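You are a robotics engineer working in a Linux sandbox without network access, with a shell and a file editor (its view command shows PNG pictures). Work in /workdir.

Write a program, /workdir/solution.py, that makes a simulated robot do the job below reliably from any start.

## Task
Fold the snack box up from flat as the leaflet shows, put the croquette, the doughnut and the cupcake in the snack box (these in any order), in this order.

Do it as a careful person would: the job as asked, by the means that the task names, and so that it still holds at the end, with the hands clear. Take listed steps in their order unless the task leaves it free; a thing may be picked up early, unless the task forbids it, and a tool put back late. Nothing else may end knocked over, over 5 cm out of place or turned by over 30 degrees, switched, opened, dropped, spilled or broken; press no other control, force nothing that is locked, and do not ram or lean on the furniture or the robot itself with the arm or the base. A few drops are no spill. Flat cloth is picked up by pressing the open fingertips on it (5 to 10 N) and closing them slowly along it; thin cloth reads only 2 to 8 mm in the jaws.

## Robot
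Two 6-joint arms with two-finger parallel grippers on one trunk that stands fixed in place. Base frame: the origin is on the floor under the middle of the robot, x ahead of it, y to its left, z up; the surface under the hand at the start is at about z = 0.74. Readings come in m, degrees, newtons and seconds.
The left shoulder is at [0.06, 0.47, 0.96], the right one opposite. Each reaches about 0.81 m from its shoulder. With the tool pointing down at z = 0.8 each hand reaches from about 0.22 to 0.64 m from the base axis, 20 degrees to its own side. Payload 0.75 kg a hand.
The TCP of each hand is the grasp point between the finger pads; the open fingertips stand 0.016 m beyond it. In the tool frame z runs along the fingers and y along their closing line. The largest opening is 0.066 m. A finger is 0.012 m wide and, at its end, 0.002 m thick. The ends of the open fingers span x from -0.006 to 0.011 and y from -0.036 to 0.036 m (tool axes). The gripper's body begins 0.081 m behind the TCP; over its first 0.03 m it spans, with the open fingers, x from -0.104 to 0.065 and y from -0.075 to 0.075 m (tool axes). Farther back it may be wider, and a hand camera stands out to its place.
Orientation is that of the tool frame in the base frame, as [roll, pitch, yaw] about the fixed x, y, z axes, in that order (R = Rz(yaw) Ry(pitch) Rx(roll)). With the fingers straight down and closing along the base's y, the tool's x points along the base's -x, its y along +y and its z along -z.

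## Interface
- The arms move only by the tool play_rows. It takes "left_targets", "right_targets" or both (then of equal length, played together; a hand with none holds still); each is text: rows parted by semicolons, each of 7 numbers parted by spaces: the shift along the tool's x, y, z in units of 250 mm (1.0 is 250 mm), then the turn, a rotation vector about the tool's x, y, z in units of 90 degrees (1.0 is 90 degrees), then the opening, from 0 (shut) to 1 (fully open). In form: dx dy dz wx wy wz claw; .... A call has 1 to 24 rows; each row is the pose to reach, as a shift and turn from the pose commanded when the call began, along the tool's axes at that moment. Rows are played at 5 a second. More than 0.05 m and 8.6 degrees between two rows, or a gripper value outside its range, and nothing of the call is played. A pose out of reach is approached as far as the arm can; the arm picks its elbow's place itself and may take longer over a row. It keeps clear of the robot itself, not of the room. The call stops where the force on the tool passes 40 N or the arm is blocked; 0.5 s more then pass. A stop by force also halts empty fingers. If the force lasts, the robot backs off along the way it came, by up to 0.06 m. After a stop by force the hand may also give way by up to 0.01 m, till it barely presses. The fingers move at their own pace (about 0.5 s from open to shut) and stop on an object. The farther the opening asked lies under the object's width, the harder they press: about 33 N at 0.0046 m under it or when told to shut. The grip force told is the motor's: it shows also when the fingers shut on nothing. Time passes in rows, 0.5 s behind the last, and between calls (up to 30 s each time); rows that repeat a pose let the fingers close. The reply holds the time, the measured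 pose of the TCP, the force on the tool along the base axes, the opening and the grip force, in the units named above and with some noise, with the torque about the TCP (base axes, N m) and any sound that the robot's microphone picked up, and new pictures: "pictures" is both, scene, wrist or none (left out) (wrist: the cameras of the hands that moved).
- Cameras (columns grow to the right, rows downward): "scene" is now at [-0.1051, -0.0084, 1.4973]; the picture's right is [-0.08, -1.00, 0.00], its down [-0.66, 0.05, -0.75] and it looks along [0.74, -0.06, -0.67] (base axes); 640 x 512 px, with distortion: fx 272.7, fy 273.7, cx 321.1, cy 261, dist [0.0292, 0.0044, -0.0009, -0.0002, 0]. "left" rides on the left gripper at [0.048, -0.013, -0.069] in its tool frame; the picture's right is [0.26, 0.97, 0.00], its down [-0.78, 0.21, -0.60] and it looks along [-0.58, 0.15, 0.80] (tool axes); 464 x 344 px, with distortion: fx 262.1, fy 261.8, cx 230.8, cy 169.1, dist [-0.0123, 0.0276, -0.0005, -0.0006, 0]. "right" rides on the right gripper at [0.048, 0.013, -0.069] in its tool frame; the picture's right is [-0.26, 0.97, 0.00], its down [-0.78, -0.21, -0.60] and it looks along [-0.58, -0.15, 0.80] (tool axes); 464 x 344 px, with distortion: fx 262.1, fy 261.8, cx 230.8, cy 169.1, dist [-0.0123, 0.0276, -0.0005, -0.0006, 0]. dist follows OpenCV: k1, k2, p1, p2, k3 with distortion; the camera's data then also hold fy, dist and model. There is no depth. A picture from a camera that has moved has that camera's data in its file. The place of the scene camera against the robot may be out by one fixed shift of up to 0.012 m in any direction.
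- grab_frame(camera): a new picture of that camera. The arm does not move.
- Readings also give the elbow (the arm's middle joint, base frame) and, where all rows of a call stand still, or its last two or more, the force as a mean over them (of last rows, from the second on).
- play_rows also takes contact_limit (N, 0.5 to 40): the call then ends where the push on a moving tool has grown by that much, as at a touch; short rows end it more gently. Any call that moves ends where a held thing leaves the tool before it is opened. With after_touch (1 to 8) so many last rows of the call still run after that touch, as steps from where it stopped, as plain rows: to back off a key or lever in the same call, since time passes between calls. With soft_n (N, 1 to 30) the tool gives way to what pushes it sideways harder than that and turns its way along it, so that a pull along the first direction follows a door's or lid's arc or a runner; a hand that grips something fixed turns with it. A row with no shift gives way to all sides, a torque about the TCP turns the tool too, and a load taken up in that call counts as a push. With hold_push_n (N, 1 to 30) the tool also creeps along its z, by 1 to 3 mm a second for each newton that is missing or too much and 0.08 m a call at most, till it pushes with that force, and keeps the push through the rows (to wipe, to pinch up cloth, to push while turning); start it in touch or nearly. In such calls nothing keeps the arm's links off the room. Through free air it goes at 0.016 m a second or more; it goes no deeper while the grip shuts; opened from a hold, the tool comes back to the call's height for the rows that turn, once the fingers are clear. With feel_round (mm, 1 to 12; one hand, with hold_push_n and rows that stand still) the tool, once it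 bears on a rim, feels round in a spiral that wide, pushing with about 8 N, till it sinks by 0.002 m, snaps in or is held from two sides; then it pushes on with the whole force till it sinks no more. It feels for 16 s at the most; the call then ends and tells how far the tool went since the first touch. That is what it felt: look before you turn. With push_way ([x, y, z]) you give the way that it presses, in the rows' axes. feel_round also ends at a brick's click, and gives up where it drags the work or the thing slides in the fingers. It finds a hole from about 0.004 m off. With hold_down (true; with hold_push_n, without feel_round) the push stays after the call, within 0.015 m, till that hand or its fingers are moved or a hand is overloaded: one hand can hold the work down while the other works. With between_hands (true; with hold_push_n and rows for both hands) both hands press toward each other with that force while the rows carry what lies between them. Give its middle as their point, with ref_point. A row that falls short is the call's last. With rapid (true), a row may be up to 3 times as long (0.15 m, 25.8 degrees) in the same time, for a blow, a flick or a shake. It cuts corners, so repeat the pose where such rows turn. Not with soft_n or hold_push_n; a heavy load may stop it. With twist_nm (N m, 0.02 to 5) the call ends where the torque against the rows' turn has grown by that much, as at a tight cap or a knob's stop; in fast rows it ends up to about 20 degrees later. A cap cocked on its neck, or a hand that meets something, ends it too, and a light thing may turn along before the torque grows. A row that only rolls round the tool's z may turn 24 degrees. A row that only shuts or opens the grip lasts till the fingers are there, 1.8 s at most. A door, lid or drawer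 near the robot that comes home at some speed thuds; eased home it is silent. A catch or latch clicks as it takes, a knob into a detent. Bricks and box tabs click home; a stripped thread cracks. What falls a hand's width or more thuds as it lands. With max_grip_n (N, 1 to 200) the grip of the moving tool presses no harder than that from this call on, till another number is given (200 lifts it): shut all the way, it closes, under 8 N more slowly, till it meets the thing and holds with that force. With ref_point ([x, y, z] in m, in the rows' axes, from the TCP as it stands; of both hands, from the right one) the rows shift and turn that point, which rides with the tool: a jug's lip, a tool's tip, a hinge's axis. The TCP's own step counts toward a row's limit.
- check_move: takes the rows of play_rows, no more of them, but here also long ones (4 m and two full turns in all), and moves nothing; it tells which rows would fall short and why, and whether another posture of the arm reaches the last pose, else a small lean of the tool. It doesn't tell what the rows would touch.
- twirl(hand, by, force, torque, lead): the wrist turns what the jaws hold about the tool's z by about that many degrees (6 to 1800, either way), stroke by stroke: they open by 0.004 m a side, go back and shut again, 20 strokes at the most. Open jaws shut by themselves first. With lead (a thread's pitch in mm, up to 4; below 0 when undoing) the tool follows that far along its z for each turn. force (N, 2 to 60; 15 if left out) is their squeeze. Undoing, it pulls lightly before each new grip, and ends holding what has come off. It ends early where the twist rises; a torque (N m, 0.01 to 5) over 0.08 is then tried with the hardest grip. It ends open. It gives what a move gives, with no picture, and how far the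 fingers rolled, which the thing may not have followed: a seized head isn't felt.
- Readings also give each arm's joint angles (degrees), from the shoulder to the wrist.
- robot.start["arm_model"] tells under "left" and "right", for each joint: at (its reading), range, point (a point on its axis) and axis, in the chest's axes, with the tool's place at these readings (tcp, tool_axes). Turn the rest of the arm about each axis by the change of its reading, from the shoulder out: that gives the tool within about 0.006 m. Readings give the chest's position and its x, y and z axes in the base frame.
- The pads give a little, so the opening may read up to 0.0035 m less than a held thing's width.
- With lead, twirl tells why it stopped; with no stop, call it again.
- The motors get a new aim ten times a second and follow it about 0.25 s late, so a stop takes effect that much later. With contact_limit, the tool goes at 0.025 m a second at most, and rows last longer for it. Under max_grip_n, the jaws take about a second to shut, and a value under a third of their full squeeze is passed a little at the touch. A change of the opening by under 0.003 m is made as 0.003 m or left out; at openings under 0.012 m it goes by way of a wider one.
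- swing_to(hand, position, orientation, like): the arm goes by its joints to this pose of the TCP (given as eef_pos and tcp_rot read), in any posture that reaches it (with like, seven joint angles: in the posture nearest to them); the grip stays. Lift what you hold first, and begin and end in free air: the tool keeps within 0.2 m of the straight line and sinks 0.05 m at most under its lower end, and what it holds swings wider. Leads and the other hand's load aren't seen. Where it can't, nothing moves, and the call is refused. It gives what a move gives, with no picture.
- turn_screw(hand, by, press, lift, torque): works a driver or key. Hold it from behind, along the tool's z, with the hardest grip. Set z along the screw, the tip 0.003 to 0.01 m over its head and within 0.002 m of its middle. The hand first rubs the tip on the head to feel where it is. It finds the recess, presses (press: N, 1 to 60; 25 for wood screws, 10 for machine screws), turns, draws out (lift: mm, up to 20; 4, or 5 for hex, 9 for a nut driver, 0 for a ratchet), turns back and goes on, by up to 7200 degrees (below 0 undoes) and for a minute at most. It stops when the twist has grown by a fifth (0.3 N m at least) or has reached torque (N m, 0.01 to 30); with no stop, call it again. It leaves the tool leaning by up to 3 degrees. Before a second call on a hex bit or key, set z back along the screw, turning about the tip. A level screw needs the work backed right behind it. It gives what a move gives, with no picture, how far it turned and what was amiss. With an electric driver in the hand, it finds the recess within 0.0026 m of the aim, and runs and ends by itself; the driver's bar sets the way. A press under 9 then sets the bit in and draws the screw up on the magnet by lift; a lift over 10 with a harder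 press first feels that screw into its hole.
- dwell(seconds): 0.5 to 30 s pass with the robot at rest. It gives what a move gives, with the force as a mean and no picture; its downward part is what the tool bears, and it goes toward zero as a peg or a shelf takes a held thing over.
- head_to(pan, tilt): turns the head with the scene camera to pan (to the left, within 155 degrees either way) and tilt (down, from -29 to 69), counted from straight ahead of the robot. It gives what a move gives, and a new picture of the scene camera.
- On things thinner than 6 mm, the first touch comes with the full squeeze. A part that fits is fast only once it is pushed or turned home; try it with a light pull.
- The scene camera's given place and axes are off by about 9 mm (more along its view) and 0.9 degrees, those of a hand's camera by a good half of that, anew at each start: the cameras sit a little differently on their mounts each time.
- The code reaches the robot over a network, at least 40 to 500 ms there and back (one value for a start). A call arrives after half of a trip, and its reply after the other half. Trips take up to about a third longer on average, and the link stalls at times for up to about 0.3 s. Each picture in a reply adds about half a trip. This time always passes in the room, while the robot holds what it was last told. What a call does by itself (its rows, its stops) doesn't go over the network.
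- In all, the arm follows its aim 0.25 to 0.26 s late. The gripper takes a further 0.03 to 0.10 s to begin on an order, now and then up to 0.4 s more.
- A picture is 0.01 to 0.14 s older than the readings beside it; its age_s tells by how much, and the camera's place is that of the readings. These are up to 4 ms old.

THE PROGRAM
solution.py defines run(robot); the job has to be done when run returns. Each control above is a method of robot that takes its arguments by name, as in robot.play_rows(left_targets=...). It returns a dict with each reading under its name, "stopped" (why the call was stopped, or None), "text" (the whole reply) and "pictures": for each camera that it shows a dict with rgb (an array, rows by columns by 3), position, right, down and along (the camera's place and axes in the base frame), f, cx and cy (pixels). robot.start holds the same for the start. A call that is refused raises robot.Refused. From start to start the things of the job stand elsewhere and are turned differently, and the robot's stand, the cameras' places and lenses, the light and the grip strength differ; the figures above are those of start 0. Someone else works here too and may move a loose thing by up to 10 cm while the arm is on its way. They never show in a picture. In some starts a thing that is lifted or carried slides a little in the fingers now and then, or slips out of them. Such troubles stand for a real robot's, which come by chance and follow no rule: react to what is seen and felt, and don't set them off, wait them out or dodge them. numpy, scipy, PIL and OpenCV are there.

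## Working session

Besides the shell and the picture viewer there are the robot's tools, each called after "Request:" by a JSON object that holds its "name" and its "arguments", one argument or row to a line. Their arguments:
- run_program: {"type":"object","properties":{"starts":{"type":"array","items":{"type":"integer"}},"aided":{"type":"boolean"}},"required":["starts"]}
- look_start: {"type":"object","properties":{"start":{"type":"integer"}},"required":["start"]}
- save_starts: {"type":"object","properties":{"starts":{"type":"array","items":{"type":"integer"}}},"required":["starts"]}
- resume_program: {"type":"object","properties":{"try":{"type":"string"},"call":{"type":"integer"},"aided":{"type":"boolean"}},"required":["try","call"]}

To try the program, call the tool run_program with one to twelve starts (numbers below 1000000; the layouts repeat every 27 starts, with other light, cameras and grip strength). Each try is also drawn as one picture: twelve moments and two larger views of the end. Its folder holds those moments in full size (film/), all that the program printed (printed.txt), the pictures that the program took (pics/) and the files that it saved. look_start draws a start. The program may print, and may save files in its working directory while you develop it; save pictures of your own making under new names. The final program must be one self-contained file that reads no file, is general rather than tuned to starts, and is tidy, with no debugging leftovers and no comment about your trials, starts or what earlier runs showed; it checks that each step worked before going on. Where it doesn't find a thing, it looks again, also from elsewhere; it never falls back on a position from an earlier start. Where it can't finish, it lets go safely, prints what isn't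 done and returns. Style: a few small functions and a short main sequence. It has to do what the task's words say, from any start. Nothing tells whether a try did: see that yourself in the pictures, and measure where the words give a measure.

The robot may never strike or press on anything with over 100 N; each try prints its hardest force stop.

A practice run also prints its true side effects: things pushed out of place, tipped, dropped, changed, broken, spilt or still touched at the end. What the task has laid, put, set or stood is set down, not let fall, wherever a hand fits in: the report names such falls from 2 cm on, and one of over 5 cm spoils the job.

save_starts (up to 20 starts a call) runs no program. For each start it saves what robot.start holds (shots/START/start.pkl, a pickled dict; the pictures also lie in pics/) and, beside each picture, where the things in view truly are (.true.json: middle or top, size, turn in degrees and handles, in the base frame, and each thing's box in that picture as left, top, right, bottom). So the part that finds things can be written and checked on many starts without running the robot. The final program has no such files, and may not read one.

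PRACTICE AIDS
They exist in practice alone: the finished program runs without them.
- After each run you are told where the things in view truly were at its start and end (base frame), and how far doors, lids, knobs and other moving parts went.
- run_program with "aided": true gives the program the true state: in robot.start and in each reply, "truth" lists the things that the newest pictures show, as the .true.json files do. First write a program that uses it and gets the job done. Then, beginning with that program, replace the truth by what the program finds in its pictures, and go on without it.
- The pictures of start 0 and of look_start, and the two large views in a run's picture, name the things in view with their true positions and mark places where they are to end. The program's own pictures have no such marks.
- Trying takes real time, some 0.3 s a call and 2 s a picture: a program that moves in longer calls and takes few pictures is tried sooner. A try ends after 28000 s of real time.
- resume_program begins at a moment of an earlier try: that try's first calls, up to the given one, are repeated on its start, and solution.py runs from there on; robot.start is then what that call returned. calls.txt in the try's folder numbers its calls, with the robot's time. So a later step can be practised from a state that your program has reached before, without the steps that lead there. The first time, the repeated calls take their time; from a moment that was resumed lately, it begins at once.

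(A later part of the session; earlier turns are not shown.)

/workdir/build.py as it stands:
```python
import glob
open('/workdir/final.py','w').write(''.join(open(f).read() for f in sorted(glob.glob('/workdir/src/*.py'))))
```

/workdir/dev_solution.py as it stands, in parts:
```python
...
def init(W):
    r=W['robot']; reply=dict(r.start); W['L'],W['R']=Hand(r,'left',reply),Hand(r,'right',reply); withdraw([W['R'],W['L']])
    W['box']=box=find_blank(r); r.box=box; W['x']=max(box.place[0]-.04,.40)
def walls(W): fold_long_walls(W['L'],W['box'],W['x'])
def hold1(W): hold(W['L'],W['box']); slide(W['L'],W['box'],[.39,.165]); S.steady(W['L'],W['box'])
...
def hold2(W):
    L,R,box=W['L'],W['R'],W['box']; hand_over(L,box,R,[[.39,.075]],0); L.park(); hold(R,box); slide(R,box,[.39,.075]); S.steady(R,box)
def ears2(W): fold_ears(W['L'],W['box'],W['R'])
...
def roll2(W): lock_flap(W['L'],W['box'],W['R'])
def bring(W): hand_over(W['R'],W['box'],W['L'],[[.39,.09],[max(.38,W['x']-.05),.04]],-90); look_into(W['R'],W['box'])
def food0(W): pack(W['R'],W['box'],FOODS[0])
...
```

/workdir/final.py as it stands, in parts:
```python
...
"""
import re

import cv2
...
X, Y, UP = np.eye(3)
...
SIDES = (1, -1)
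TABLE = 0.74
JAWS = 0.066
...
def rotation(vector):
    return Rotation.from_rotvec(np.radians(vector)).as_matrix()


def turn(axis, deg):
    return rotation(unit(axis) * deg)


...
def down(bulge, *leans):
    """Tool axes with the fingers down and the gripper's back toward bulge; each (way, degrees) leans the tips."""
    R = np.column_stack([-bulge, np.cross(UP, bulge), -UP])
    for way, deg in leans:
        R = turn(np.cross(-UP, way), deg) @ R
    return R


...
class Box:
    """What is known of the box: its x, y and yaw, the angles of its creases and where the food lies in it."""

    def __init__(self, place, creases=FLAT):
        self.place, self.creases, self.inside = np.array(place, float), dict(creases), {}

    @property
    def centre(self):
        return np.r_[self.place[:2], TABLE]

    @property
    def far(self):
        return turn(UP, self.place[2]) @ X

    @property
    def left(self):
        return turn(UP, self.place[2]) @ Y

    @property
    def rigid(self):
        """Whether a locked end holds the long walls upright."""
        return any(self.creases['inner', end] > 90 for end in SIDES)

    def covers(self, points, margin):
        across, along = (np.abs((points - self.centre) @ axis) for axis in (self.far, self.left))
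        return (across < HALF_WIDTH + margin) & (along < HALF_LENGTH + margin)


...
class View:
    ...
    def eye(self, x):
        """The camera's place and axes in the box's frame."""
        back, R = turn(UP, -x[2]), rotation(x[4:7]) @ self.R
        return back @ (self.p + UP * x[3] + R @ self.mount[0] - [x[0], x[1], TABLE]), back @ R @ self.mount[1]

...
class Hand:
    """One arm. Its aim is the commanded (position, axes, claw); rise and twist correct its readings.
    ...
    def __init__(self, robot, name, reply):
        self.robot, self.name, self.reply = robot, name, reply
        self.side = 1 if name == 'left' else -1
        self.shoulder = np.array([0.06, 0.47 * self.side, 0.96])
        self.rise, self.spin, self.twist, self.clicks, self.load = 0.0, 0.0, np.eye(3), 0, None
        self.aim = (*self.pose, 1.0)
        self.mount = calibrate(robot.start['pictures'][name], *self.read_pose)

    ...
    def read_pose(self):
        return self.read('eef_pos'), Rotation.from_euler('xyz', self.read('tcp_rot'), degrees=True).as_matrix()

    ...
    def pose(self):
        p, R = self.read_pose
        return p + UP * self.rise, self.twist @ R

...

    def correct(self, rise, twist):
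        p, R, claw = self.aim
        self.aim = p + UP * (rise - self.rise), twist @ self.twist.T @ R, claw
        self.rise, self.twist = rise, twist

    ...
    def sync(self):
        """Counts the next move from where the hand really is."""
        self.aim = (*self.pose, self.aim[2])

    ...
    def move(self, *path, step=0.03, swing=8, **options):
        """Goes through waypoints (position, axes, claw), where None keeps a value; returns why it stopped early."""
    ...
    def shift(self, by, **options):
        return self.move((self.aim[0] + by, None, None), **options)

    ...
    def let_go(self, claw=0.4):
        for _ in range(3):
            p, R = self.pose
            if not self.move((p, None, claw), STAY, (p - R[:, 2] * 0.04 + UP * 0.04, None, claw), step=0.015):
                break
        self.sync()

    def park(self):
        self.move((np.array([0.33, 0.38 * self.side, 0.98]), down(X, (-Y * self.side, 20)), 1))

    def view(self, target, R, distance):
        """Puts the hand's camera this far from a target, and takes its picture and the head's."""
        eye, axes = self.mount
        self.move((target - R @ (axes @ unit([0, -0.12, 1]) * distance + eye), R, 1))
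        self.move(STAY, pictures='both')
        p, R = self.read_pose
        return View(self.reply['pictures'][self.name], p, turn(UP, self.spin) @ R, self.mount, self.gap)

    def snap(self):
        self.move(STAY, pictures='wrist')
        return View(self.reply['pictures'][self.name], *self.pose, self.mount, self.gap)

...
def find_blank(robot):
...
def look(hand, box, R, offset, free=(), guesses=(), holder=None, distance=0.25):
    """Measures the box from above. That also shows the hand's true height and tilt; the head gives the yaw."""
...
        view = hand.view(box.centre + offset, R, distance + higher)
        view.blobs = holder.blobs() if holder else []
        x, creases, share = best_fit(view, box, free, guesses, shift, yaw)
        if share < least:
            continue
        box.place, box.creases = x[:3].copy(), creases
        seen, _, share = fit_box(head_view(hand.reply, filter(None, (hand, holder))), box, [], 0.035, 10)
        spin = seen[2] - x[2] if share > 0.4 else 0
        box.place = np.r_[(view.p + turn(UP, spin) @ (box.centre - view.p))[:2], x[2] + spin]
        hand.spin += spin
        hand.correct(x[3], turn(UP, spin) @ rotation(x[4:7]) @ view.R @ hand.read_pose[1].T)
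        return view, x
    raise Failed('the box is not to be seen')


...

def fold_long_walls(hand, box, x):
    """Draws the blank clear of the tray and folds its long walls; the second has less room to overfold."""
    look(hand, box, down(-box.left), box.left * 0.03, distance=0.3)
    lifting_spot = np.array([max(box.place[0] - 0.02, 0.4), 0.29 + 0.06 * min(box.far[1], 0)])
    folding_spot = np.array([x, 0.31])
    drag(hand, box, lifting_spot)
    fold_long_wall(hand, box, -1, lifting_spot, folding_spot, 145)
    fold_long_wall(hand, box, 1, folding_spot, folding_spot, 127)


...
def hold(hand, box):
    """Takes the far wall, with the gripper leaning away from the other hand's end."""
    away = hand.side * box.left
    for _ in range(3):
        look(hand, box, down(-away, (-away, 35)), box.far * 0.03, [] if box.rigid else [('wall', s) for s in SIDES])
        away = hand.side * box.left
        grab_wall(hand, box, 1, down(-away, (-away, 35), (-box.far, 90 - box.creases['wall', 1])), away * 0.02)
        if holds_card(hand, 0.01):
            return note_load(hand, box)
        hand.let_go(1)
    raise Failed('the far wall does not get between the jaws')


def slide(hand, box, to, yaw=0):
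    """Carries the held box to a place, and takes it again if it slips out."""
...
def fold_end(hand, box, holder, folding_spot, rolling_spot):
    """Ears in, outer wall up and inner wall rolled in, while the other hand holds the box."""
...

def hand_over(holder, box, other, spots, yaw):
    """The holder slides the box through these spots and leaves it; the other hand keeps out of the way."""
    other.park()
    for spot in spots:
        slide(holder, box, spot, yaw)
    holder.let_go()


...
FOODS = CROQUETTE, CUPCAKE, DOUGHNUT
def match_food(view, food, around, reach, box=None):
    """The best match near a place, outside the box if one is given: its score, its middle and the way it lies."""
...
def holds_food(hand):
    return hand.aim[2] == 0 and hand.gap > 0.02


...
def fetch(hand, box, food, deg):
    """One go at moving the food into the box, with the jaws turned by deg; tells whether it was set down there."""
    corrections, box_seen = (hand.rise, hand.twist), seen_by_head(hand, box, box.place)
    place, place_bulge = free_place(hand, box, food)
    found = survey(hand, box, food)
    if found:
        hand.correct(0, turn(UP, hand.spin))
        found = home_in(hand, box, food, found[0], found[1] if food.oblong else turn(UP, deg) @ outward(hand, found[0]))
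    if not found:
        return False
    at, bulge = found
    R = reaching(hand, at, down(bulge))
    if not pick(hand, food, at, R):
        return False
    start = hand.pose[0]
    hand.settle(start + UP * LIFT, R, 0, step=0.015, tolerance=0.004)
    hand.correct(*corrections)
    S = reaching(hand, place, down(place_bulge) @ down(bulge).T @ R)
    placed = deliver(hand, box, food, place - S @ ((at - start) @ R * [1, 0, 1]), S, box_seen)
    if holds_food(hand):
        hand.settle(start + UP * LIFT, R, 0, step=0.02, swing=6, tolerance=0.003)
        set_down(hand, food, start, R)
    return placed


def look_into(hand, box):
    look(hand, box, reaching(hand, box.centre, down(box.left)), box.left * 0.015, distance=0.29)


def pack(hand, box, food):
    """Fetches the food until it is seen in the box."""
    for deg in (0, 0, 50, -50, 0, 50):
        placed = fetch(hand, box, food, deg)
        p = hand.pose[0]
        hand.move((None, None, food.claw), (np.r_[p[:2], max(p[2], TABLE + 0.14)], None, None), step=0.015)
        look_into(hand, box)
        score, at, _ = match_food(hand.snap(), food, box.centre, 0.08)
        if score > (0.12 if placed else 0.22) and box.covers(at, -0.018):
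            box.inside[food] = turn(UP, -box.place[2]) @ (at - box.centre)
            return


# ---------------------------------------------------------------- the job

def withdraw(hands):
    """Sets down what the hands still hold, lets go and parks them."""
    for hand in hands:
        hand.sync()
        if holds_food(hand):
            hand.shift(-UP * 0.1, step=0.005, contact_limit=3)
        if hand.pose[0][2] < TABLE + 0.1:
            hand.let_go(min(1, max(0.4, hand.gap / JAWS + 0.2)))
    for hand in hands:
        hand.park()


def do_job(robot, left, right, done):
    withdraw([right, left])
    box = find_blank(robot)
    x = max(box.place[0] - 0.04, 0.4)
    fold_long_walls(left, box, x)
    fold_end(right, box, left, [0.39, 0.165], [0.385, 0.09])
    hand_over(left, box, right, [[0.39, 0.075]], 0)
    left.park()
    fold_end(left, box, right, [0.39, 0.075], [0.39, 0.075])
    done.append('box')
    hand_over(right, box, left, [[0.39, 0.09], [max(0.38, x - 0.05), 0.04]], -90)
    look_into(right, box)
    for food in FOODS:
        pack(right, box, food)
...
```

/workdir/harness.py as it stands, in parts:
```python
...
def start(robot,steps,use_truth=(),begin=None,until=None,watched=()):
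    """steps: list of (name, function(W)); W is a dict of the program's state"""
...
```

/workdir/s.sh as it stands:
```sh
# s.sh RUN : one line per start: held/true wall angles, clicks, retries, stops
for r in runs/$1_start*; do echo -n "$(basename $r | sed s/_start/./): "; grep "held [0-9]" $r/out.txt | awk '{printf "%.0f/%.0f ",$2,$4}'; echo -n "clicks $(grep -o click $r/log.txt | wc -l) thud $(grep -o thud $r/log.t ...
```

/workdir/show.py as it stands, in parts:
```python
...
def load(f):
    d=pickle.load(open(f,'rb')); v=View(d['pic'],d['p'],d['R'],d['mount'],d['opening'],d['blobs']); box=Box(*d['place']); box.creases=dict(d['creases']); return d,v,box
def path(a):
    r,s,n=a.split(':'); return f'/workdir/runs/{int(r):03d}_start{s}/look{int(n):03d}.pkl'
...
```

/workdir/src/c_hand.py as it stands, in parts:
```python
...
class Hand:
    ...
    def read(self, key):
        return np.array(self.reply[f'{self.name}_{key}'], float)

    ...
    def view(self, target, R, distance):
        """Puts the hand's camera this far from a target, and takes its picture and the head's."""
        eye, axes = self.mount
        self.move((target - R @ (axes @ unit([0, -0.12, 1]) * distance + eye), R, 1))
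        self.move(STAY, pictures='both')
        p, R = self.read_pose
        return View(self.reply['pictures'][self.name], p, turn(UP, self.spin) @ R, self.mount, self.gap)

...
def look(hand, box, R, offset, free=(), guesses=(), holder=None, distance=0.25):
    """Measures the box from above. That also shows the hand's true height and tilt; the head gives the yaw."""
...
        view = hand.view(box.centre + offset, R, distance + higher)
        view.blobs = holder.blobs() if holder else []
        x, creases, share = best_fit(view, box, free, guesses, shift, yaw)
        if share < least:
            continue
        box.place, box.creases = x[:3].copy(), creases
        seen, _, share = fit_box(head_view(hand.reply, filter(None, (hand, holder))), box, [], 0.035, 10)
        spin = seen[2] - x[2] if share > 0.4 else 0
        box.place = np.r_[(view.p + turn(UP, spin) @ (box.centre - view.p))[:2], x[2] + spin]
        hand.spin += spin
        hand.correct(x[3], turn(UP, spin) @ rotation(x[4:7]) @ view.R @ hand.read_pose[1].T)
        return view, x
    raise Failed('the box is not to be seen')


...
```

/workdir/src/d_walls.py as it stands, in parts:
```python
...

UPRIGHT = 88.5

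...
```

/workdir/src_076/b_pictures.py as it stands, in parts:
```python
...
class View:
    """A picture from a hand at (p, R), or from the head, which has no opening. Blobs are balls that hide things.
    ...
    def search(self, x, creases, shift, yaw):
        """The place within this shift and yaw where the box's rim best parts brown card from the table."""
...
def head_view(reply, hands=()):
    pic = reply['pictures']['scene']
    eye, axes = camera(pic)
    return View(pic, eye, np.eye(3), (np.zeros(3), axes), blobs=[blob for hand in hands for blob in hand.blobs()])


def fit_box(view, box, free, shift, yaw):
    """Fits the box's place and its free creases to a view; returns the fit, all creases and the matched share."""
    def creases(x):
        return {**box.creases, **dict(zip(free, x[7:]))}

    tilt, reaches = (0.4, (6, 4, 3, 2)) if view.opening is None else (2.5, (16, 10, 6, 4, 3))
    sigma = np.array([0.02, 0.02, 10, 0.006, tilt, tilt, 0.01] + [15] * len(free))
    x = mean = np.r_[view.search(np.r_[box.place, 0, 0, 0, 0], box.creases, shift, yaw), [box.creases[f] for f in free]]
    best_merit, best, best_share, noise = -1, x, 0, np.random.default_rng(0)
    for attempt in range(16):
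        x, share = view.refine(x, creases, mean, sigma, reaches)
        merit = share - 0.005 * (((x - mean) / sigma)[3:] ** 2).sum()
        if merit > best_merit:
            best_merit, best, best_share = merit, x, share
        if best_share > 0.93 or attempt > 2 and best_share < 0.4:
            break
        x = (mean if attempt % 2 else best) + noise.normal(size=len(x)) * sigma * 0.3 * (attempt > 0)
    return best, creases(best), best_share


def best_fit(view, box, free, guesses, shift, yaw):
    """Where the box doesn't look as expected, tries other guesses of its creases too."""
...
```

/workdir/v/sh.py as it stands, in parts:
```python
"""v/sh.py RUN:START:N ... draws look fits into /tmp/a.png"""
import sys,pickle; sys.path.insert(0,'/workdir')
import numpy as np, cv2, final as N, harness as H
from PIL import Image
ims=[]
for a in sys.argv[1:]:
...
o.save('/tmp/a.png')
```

```bash
cd /workdir; python3 - <<'EOF'
def sub(f,a,b):
    s=open('/workdir/src/'+f).read(); assert s.count(a)==1,(f,a,s.count(a)); open('/workdir/src/'+f,'w').write(s.replace(a,b))
sub('b_pictures.py','''    """Fits the box's place and its free creases to a view; returns the fit, all creases and the matched share."""
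''','''    """Fits the box's place and its free creases to a view; returns the fit, all creases and the matched share.

    A fit can catch on wrong edges, so a poor one is begun anew with the camera tilted a little differently.
    """
''')
sub('b_pictures.py','''    x = mean = np.r_[view.search''','''    scatter = np.array([0, 0, 3, 0.003, 0.8 * tilt, 0.8 * tilt, 0] + [4.5] * len(free))
    x = mean = np.r_[view.search''')
sub('b_pictures.py','''        x = (mean if attempt % 2 else best) + noise.normal(size=len(x)) * sigma * 0.3 * (attempt > 0)
''','''        x = (mean if attempt % 2 else best) + noise.normal(size=len(x)) * scatter * (attempt > 0)
        x = view.search(x, creases(x), 0.03, 5)
''')
sub('c_hand.py','''    for higher, shift, yaw, least in ((0, 0.04, 10, 0.72), (0.05, 0.12, 30, 0.68), (0.025, 0.06, 15, 0.56)):
''','''    for higher, shift, least in (0, 0.04, 0.75), (0.05, 0.12, 0.7), (0.025, 0.06, 0.62), (0.07, 0.12, 0.53):
''')
sub('c_hand.py','best_fit(view, box, free, guesses, shift, yaw)','best_fit(view, box, free, guesses, shift, 250 * shift)')
sub('d_walls.py','UPRIGHT = 88.5','UPRIGHT = 88')
EOF
python3 build.py; cat > v/rs2.py <<'EOF'
import sys,glob,pickle,re,time; sys.path.insert(0,'/workdir')
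import numpy as np, final as N, final_077 as O
from multiprocessing import Pool
def one(f):
    d=pickle.load(open(f,'rb')); out=[]
    if not d['b']: return
    for M in O,N:
        v=M.View(d['pic'],d['p'],d['R'],d['mount'],d['opening'],d['blobs']); t=time.time()
        x,c,q=M.best_fit(v,M.Box(d['place'],d['creases']),d['free'],d.get('unsure',()),*d['args'][0])
        out.append((q,np.linalg.norm(x[:2]-d['b']['centre'][:2])*1e3,abs((x[2]-d['b']['yaw'])%180-90),max([abs(c[k]-d['true'][k]) for k in d['free'] if k in d['true']]+[0]),time.time()-t))
    return f[14:-4],out
for kind in 'look','scene':
    rows=[r for r in Pool(2).map(one,sorted(glob.glob(f'/workdir/runs/077_start*/{kind}*.pkl'))) if r]; a=np.array([r[1] for r in rows]); print(kind,len(a))
    for i in 0,1: print(' mean',a[:,i].mean(0).round(2),'max',a[:,i].max(0).round(1),'minq',a[:,i,0].min().round(2),'>12mm',(a[:,i,1]>12).sum())
for s in range(27):
    st=pickle.load(open(f'/workdir/shots/{s}/start.pkl','rb')); r=[M.fit_box(M.head_view(st),M.Box([.42,.1,0]),[],.3,90) for M in (O,N)]
    if abs(r[0][0][:2]-r[1][0][:2]).max()>.003 or r[1][2]<.7: print(s,r[0][0][:3],r[1][0][:3],r[0][2],r[1][2])
EOF
time OMP_NUM_THREADS=1 python3 v/rs2.py
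```

```text
look 231
 mean [0.94 6.78 1.14 1.47 0.44] max [ 1.  41.9 15.4 18.4  4.7] minq 0.54 >12mm 26
 mean [0.94 6.65 1.09 1.53 0.5 ] max [ 1.  44.9 15.4 18.4  6.5] minq 0.38 >12mm 24
scene 286
 mean [ 0.91 14.66  0.68  0.    0.49] max [ 1.  36.1  5.2  0.   3.4] minq 0.74 >12mm 140
 mean [ 0.91 14.63  0.69  0.    0.56] max [ 1.  36.4  5.2  0.   4.3] minq 0.74 >12mm 141
real	7m44.268s
user	12m3.571s
sys	0m9.783s
```

```bash
cd /workdir; sed -i 's/^for kind in .look.,.scene.:/for kind in ("look",):/; /^for s in range(27)/,$d' v/rs2.py; cat >> v/rs2.py <<'EOF'
    for r in rows:
        if r[1][1][0]<.75 or r[1][1][1]>15 or r[1][1][3]>9 or r[1][1][2]>5: print(r[0],*[' '.join(f'{v:.2g}' for v in o[:4])+' |' for o in r[1]])
EOF
OMP_NUM_THREADS=1 python3 v/rs2.py
```

```text
look 231
 mean [0.94 6.78 1.14 1.47 0.5 ] max [ 1.  41.9 15.4 18.4  6.1] minq 0.54 >12mm 26
 mean [0.94 6.65 1.09 1.53 0.57] max [ 1.  44.9 15.4 18.4  6.5] minq 0.38 >12mm 24
077_start11/look086 0.95 3.1 0.047 14 | 0.95 3.1 0.047 14 |
077_start11/look088 0.91 3.9 0.29 14 | 0.93 3.8 0.29 14 |
077_start11/look118 0.99 3.5 0.16 14 | 0.99 3.5 0.16 14 |
077_start11/look149 0.98 4.6 0.076 14 | 0.98 4.6 0.076 14 |
077_start11/look176 0.95 4.6 0.56 18 | 0.95 4.6 0.56 18 |
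077_start11/look192 0.83 11 1.1 2.6 | 0.73 9.5 3.9 2.7 |
077_start11/look317 0.77 20 0.52 0 | 0.77 20 0.52 0 |
077_start11/look328 0.8 17 11 0 | 0.8 16 12 0 |
077_start11/look484 0.97 22 15 0 | 0.97 22 15 0 |
077_start12/look203 0.96 3.5 0.21 10 | 0.96 3.5 0.21 10 |
077_start12/look221 0.92 17 5.2 0.21 | 0.92 17 5.2 0.22 |
077_start16/look201 0.87 30 7.3 0.29 | 0.87 30 7.4 0.34 |
077_start17/look473 0.94 8 1.8 0 | 0.81 25 2 0 |
077_start18/look192 0.92 20 4 2.4 | 0.92 20 3.8 2.7 |
077_start19/look178 0.9 20 2.8 1.1 | 0.38 45 7.2 10 |
077_start19/look345 0.54 29 5.1 0 | 0.57 24 5.8 0 |
077_start19/look372 0.91 17 1.9 0 | 0.84 17 1.9 0 |
077_start19/look420 0.91 17 1.1 1.9 | 0.91 17 1.2 1.9 |
077_start19/look429 0.9 22 4.3 1.3 | 0.9 22 4.3 1.3 |
077_start19/look463 0.86 42 2.3 0 | 0.86 42 2.3 0 |
077_start20/look309 0.9 4.5 1.7 3.5 | 0.75 2.5 0.57 7.6 |
077_start22/look251 0.91 17 4.5 0.72 | 0.92 17 4.6 0.72 |
```

```bash
cd /workdir; python3 v/sh.py 77:11:328 77:11:484 77:19:463 77:19:178 77:16:201 77:17:473; grep "look#\|scene y" runs/077_start11/log.txt | sed -n '11,30p' | cut -c1-90;  grep "look#\|scene y" runs/077_start19/log.txt | sed -n '6,24p' | cut -c1-90
```

```text
77:11:328 q0.80 [15.  4.] est F90 N88 or90 sr82 ir99 eFr90 eNr90 | true F87 N88 or89 sr93 ir86 eFr90
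77:11:484 q0.97 [-8. 21.] est F90 N88 ol90 or90 sl82 sr82 il99 ir99 eFl90 eFr90 eNl90 eNr90 | true F90 N89 ol90 or89 sl80 sr92 il99 ir87 eFl90 eNl90
77:19:463 q0.86 [41. 10.] est F90 N88 ol90 or90 sl82 sr82 il99 ir99 eFl83 eFr90 eNl83 eNr90 | true F90 N89 ol89 or89 sl90 sr86 il89 ir93 eFl90 eNl90
77:19:178 q0.38 [44. -9.] est F85 N75 | true F75 N83 eNl-4 eNr-4
77:16:201 q0.87 [-29.   6.] est F89 N80 | true F88 N83 eNr-4
77:17:473 q0.81 [23.  9.] est F90 N88 ol90 or90 sl82 sr82 il99 ir99 eFl83 eFr90 eNl83 eNr90 | true F90 N89 ol89 or89 sl93 sr88 il86 ir92 eFl90 eNl90
>>  look#192 d[ 4 -10] y-1 dz-5 w[-2.1 -2.1] q0.83 F89/86
>>  look#216 d[ 4 -9] y0 dz-4 w[-2.7 -2.1] q0.91 F87/87
>>  look#241 d[ 7 -4] y-1 dz-5 w[-2.1 -2. ] q0.84 F90/87
>>  look#266 d[-3 -5] y2 dz-5 w[-2.2 -2. ] q0.90 F90/87 or51/49
>>  look#276 d[ 5 -6] y-1 dz-4 w[-2.6 -0.4] q0.82 F93/85 or49/47
>>  look#317 d[20 -3] y1 dz9 w[-4.4 -1.6] q0.77 
>>  look#328 d[16 5] y-11 dz-9 w[3.1 5. ] q0.80 
>>  look#345 d[-1 7] y0 dz0 w[-1.3 1.5] q0.93 
>>  look#369 d[1 6] y0 dz4 w[-1.3 1.5] q0.89 
>>  look#394 d[-2 4] y-0 dz2 w[-1.7 1.8] q0.87 
>>  look#422 d[0 4] y1 dz5 w[-1.3 1.8] q0.89 ol50/50
>>       scene y2.2 q0.89
>>  look#431 d[1 6] y2 dz-0 w[-2.1 1.5] q0.95 ol50/49
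>>  look#468 d[1 6] y2 dz3 w[-1.5 2.1] q0.97 
>>  look#484 d[-8 21] y-165 dz-2 w[ 0.7 -3.1] q0.97 
>>       scene y-177.3 q0.99
>>       scene y-177.8 q0.99
>>       scene y-177.8 q0.99
>>       scene y-179.6 q1.00
>>       scene y-179.6 q1.00
>>  look#88 d[-1 5] y2 dz-5 w[ 4.4 -1.2] q0.93 F1/1 N83/84
>>  look#90 d[-2 3] y0 dz-5 w[ 4.7 -0.7] q0.98 F-1/1 N83/84
>>  look#122 d[ 1 -4] y1 dz-2 w[ 4.4 -1. ] q0.92 F15/15 N83/84
>>  look#152 d[2 2] y1 dz-4 w[ 4.6 -1.5] q0.98 F25/22 N83/84
>>  look#176 d[2 4] y0 dz-5 w[ 4.7 -1.6] q0.99 F74/75 N83/83
>>  look#178 d[18 7] y3 dz-8 w[4.2 2.3] q0.90 F76/75 N82/83
>>  look#196 d[ 5 -8] y-2 dz-5 w[-1.7 -2.3] q0.86 F92/90
>>  look#220 d[ 6 -4] y-1 dz-3 w[-1.6 -1.7] q0.87 F95/91
>>  look#242 d[-4 -1] y2 dz-4 w[-1.5 -1.9] q0.94 F93/91
>>  look#268 d[-2 -4] y1 dz-3 w[-2.1 -1.3] q0.89 F94/91 or52/49
>>  look#278 d[ 1 -3] y-0 dz-3 w[-2. -0.6] q0.85 F95/91 or50/48
>>  look#318 d[-3 -2] y1 dz-3 w[-1.8 -0.8] q0.94 
>>  look#329 d[ 1 -2] y2 dz-2 w[-2. -1.6] q0.95 
>>       scene y2.1 q0.85
>>  look#345 d[29 -1] y5 dz-7 w[ 3.5 -2.5] q0.54 
>>  look#347 d[9 7] y0 dz-9 w[ 4.7 -0.9] q0.97 
>>  look#372 d[16 7] y2 dz-8 w[ 4.5 -0.2] q0.91 
>>  look#393 d[21 -1] y5 dz-6 w[3.8 0.7] q0.66 
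>>  look#395 d[11 3] y1 dz-11 w[ 4.2 -0.5] q0.96 
```

View /tmp/a.png

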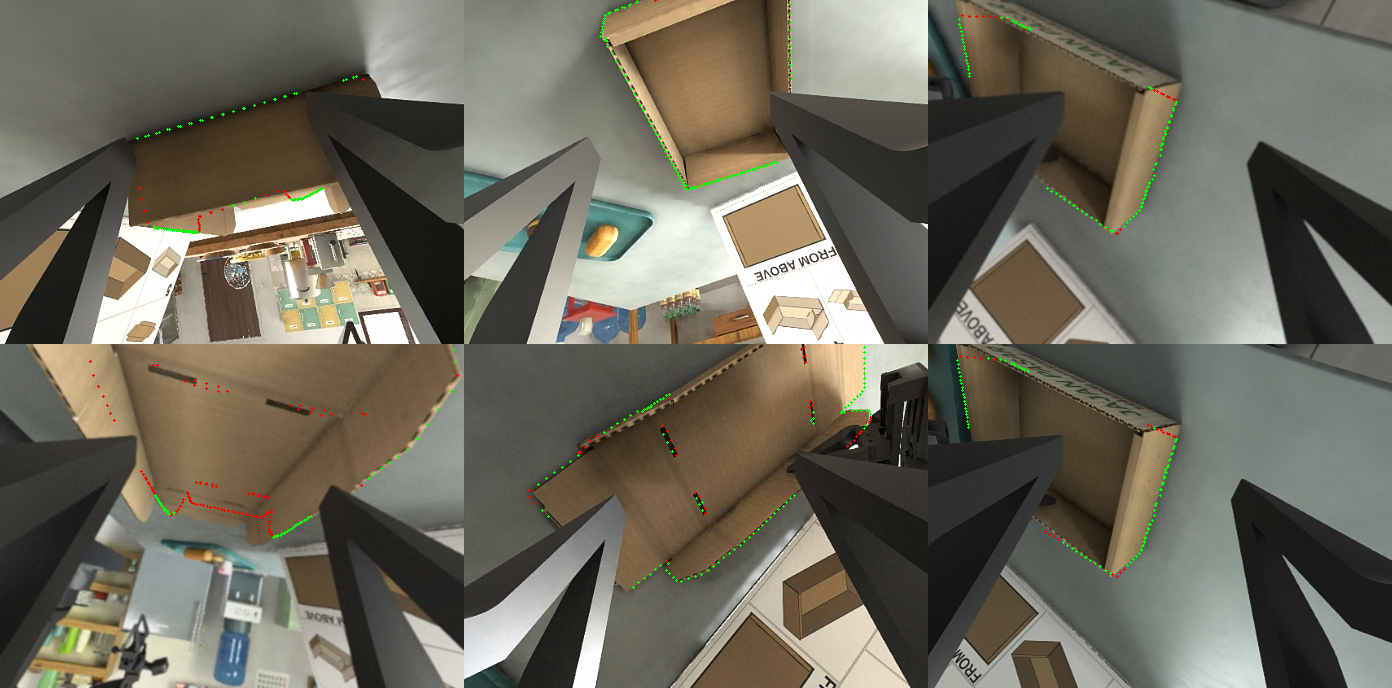

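```bash
cd /workdir; cat > v/rs3.py <<'EOF'
import sys,glob,pickle,re,time; sys.path.insert(0,'/workdir')
import numpy as np, final as N
from multiprocessing import Pool
def one(r):
    rows=[]; tilts={True:[np.zeros(3)],False:[np.zeros(3)]}
    for f in sorted(glob.glob(r+'/look*.pkl')):
        d=pickle.load(open(f,'rb')); out=[]; T=tilts[bool(d['mount'][0][1]>0)]
        if not d['b']: continue
        for w in np.zeros(3),np.median(T,0):
            v=N.View(d['pic'],d['p'],N.rotation(w)@d['R'],d['mount'],d['opening'],d['blobs']); t=time.time()
            x,c,q=N.best_fit(v,N.Box(d['place'],d['creases']),d['free'],d.get('unsure',()),*d['args'][0])
            out.append((q,np.linalg.norm(x[:2]-d['b']['centre'][:2])*1e3,abs((x[2]-d['b']['yaw'])%180-90),max([abs(c[k]-d['true'][k]) for k in d['free'] if k in d['true'] and k!=('wall',-1)]+[0]),time.time()-t))
        if q>.7: T.append(w+x[4:7])
        rows.append((f[14:-4],out))
    return rows
rows=sum(Pool(2).map(one,sorted(glob.glob('/workdir/runs/077_start*'))+['/workdir/runs/076_start13','/workdir/runs/075_start3'],1),[]); a=np.array([r[1] for r in rows]); print(len(a))
for i in 0,1: print(' mean',a[:,i].mean(0).round(2),'max',a[:,i].max(0).round(1),'minq',a[:,i,0].min().round(2),'q<.75',(a[:,i,0]<.75).sum(),'>12mm',(a[:,i,1]>12).sum())
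for r in rows:
    if r[1][1][0]<.75 or r[1][1][1]>17 or r[1][1][3]>7 or r[1][1][2]>6: print(r[0],*[' '.join(f'{v:.2g}' for v in o[:4])+' |' for o in r[1]])
EOF
OMP_NUM_THREADS=1 python3 v/rs3.py
```

```text
286
 mean [0.94 6.72 1.07 0.96 0.63] max [ 1.  44.9 15.4 10.   6.6] minq 0.38 q<.75 8 >12mm 30
 mean [0.94 6.48 0.95 0.9  0.53] max [ 1.  40.5 15.3  8.2  5.1] minq 0.66 q<.75 4 >12mm 26
077_start11/look192 0.73 9.5 3.9 2.7 | 0.73 9.5 3.9 2.7 |
077_start11/look276 0.82 7.6 1.5 7.6 | 0.81 7.9 1.4 7.2 |
077_start11/look484 0.97 22 15 0 | 0.97 21 15 0 |
077_start12/look221 0.92 17 5.2 0.22 | 0.92 17 5.2 0.22 |
077_start16/look201 0.87 30 7.4 0.34 | 0.87 30 7.4 0.34 |
077_start18/look192 0.92 20 3.8 2.7 | 0.92 20 3.8 2.7 |
077_start19/look178 0.38 45 7.2 10 | 0.9 19 2.6 0.88 |
077_start19/look420 0.91 17 1.2 1.9 | 0.89 18 0.98 2.3 |
077_start19/look429 0.9 22 4.3 1.3 | 0.89 24 3.6 2.1 |
077_start19/look463 0.86 42 2.3 0 | 0.86 41 2.5 0 |
077_start20/look309 0.75 2.5 0.57 7.6 | 0.74 2.4 0.4 5.2 |
077_start20/look319 0.8 4.8 1.1 8.4 | 0.8 4.9 1 8.2 |
077_start22/look251 0.92 17 4.6 0.72 | 0.92 17 4.6 0.72 |
076_start13/look195 0.87 25 6.1 2.3 | 0.87 25 6.1 2.3 |
075_start3/look385 0.66 4.1 1.4 0 | 0.66 4.1 1.4 0 |
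075_start3/look387 0.66 4.5 1.3 0 | 0.66 4.6 1.4 0 |
```

```bash
cd /workdir; python3 - <<'EOF'
def sub(f,a,b):
    s=open('/workdir/src/'+f).read(); assert s.count(a)==1,(f,a,s.count(a)); open('/workdir/src/'+f,'w').write(s.replace(a,b))
sub('c_hand.py','''        self.rise, self.spin, self.twist, self.clicks, self.load = 0.0, 0.0, np.eye(3), 0, None
''','''        self.rise, self.twist, self.spin, self.tilts = 0.0, np.eye(3), 0.0, [np.zeros(3)]
        self.clicks, self.load = 0, None
''')
sub('c_hand.py','''    def correct(self, rise, twist):''','''    @property
    def usual_twist(self):
        return turn(UP, self.spin) @ rotation(np.median(self.tilts, 0))

    def correct(self, rise, twist):''')
sub('c_hand.py','p, turn(UP, self.spin) @ R, self.mount','p, self.usual_twist @ R, self.mount')
sub('c_hand.py','''        hand.spin += spin
        hand.correct(x[3], turn(UP, spin) @ rotation(x[4:7]) @ view.R @ hand.read_pose[1].T)
''','''        hand.correct(x[3], turn(UP, spin) @ rotation(x[4:7]) @ hand.usual_twist)
        hand.spin += spin
        hand.tilts.append(np.median(hand.tilts, 0) + x[4:7])
''')
sub('f_food.py','hand.correct(0, turn(UP, hand.spin))','hand.correct(0, hand.usual_twist)')
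sub('d_walls.py','''    away = hand.side * box.left
    for _ in range(3):
        look(hand, box, down(-away, (-away, 35)), box.far * 0.03, [] if box.rigid else [('wall', s) for s in SIDES])
''','''    away = hand.side * box.left
    higher, free = (0.06, []) if box.rigid else (0, [('wall', s) for s in SIDES])
    for _ in range(3):
        look(hand, box, down(-away, (-away, 35)), box.far * 0.03 + UP * higher, free)
''')
s=open('/workdir/src/e_ends.py').read()
s=s[:s.index('def hand_over(')].rstrip()+'\n\n\n'
open('/workdir/src/e_ends.py','w').write(s)
s=open('/workdir/src/f_food.py').read()
s=s[:s.index('def pack(')]+'''def pack(hand, box, food):
    """Fetches the food until it is seen in the box; tells whether it is."""
    for deg in (0, 0, 50, -50, 0, 50):
        placed = fetch(hand, box, food, deg)
        p = hand.pose[0]
        hand.move((None, None, food.claw), (np.r_[p[:2], max(p[2], TABLE + 0.14)], None, None), step=0.015)
        look_into(hand, box)
        score, at, _ = match_food(hand.snap(), food, box.centre, 0.08)
        if score > (0.12 if placed else 0.22) and box.covers(at, -0.018):
            box.inside[food] = turn(UP, -box.place[2]) @ (at - box.centre)
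            return True
    return False


# ---------------------------------------------------------------- the job

# Places for the box at which both arms reach the end that is being folded.
RIGHT_END_FOLDING, RIGHT_END_ROLLING, LEFT_END_FOLDING = (0.39, 0.165), (0.385, 0.09), (0.39, 0.075)


def fold_box(left, right, box):
    fold_long_walls(left, box)
    fold_end(right, box, left, RIGHT_END_FOLDING, RIGHT_END_ROLLING)
    right.park()
    slide(left, box, LEFT_END_FOLDING)
    left.let_go()
    left.park()
    fold_end(left, box, right, LEFT_END_FOLDING, LEFT_END_FOLDING)
    left.park()


def turn_box(hand, box, x):
    """Turns the held box so that the arm reaches all of its floor, and leaves it about x ahead."""
    slide(hand, box, (0.39, 0.09), -90)
    slide(hand, box, (x, 0.04), -90)
    hand.let_go()
    look_into(hand, box)


def withdraw(*hands):
    """Sets down what the hands still hold, lets go and parks them."""
    for hand in hands:
        hand.sync()
        if holds_food(hand):
            hand.shift(-UP * 0.1, step=0.005, contact_limit=3)
        if hand.pose[0][2] < TABLE + 0.1:
            hand.let_go(min(1, max(0.4, hand.gap / JAWS + 0.2)))
    for hand in hands:
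        hand.park()


def run(robot):
    reply = dict(robot.start)
    left, right = Hand(robot, 'left', reply), Hand(robot, 'right', reply)
    undone = {'box': 'the box is not folded', **{food: f'the {food.name} is not in the box' for food in FOODS}}
    try:
        withdraw(right, left)
        box = find_blank(robot)
        packing_x = max(0.38, box.place[0] - 0.09)
        fold_box(left, right, box)
        del undone['box']
        turn_box(right, box, packing_x)
        for food in FOODS:
            if pack(right, box, food):
                del undone[food]
    except (Failed, robot.Refused) as reason:
        print('Stopped:', reason)
    with contextlib.suppress(robot.Refused):
        withdraw(right, left)
    print('Not done: ' + '; '.join(undone.values()) if undone else 'The box is folded and the food is in it.')
'''
open('/workdir/src/f_food.py','w').write(s)
sub('a_model.py','import re\n','import contextlib\nimport re\n')
sub('d_walls.py','''def fold_long_walls(hand, box, x):''','''def fold_long_walls(hand, box):''')
sub('d_walls.py','''    look(hand, box, down(-box.left), box.left * 0.03, distance=0.3)
''','''    folding_spot = np.array([max(box.place[0] - 0.04, 0.4), 0.31])
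    look(hand, box, down(-box.left), box.left * 0.03, distance=0.3)
''')
sub('d_walls.py','''    folding_spot = np.array([x, 0.31])
''','')
d=open('/workdir/dev_solution.py').read()
d=d.replace("withdraw([W['R'],W['L']])","withdraw(W['R'],W['L'])").replace("fold_long_walls(W['L'],W['box'],W['x'])","fold_long_walls(W['L'],W['box'])")
d=d.replace("hand_over(L,box,R,[[.39,.075]],0); L.park()","R.park(); slide(L,box,[.39,.075]); L.let_go(); L.park()")
d=d.replace("hand_over(W['R'],W['box'],W['L'],[[.39,.09],[max(.38,W['x']-.05),.04]],-90); look_into(W['R'],W['box'])","W['L'].park(); turn_box(W['R'],W['box'],max(.38,W['x']-.05))")
open('/workdir/dev_solution.py','w').write(d)
EOF
python3 build.py; cp final.py solution.py; python3 -m pyflakes final.py 2>&1 | head; awk 'length>120' final.py | wc -l; grep -n "to +\|to -\|r_\[to" final.py
```

```text
python3.13: No module named pyflakes
0
625:    spot, way = box.centre + box.left * 0.06, np.r_[to - box.place[:2], 0]
764:    p = np.r_[to, TABLE] + Q @ (p - np.r_[place[:2], TABLE])
769:    box.place = np.r_[to + (hand.pose[0] - p)[:2], yaw]
```

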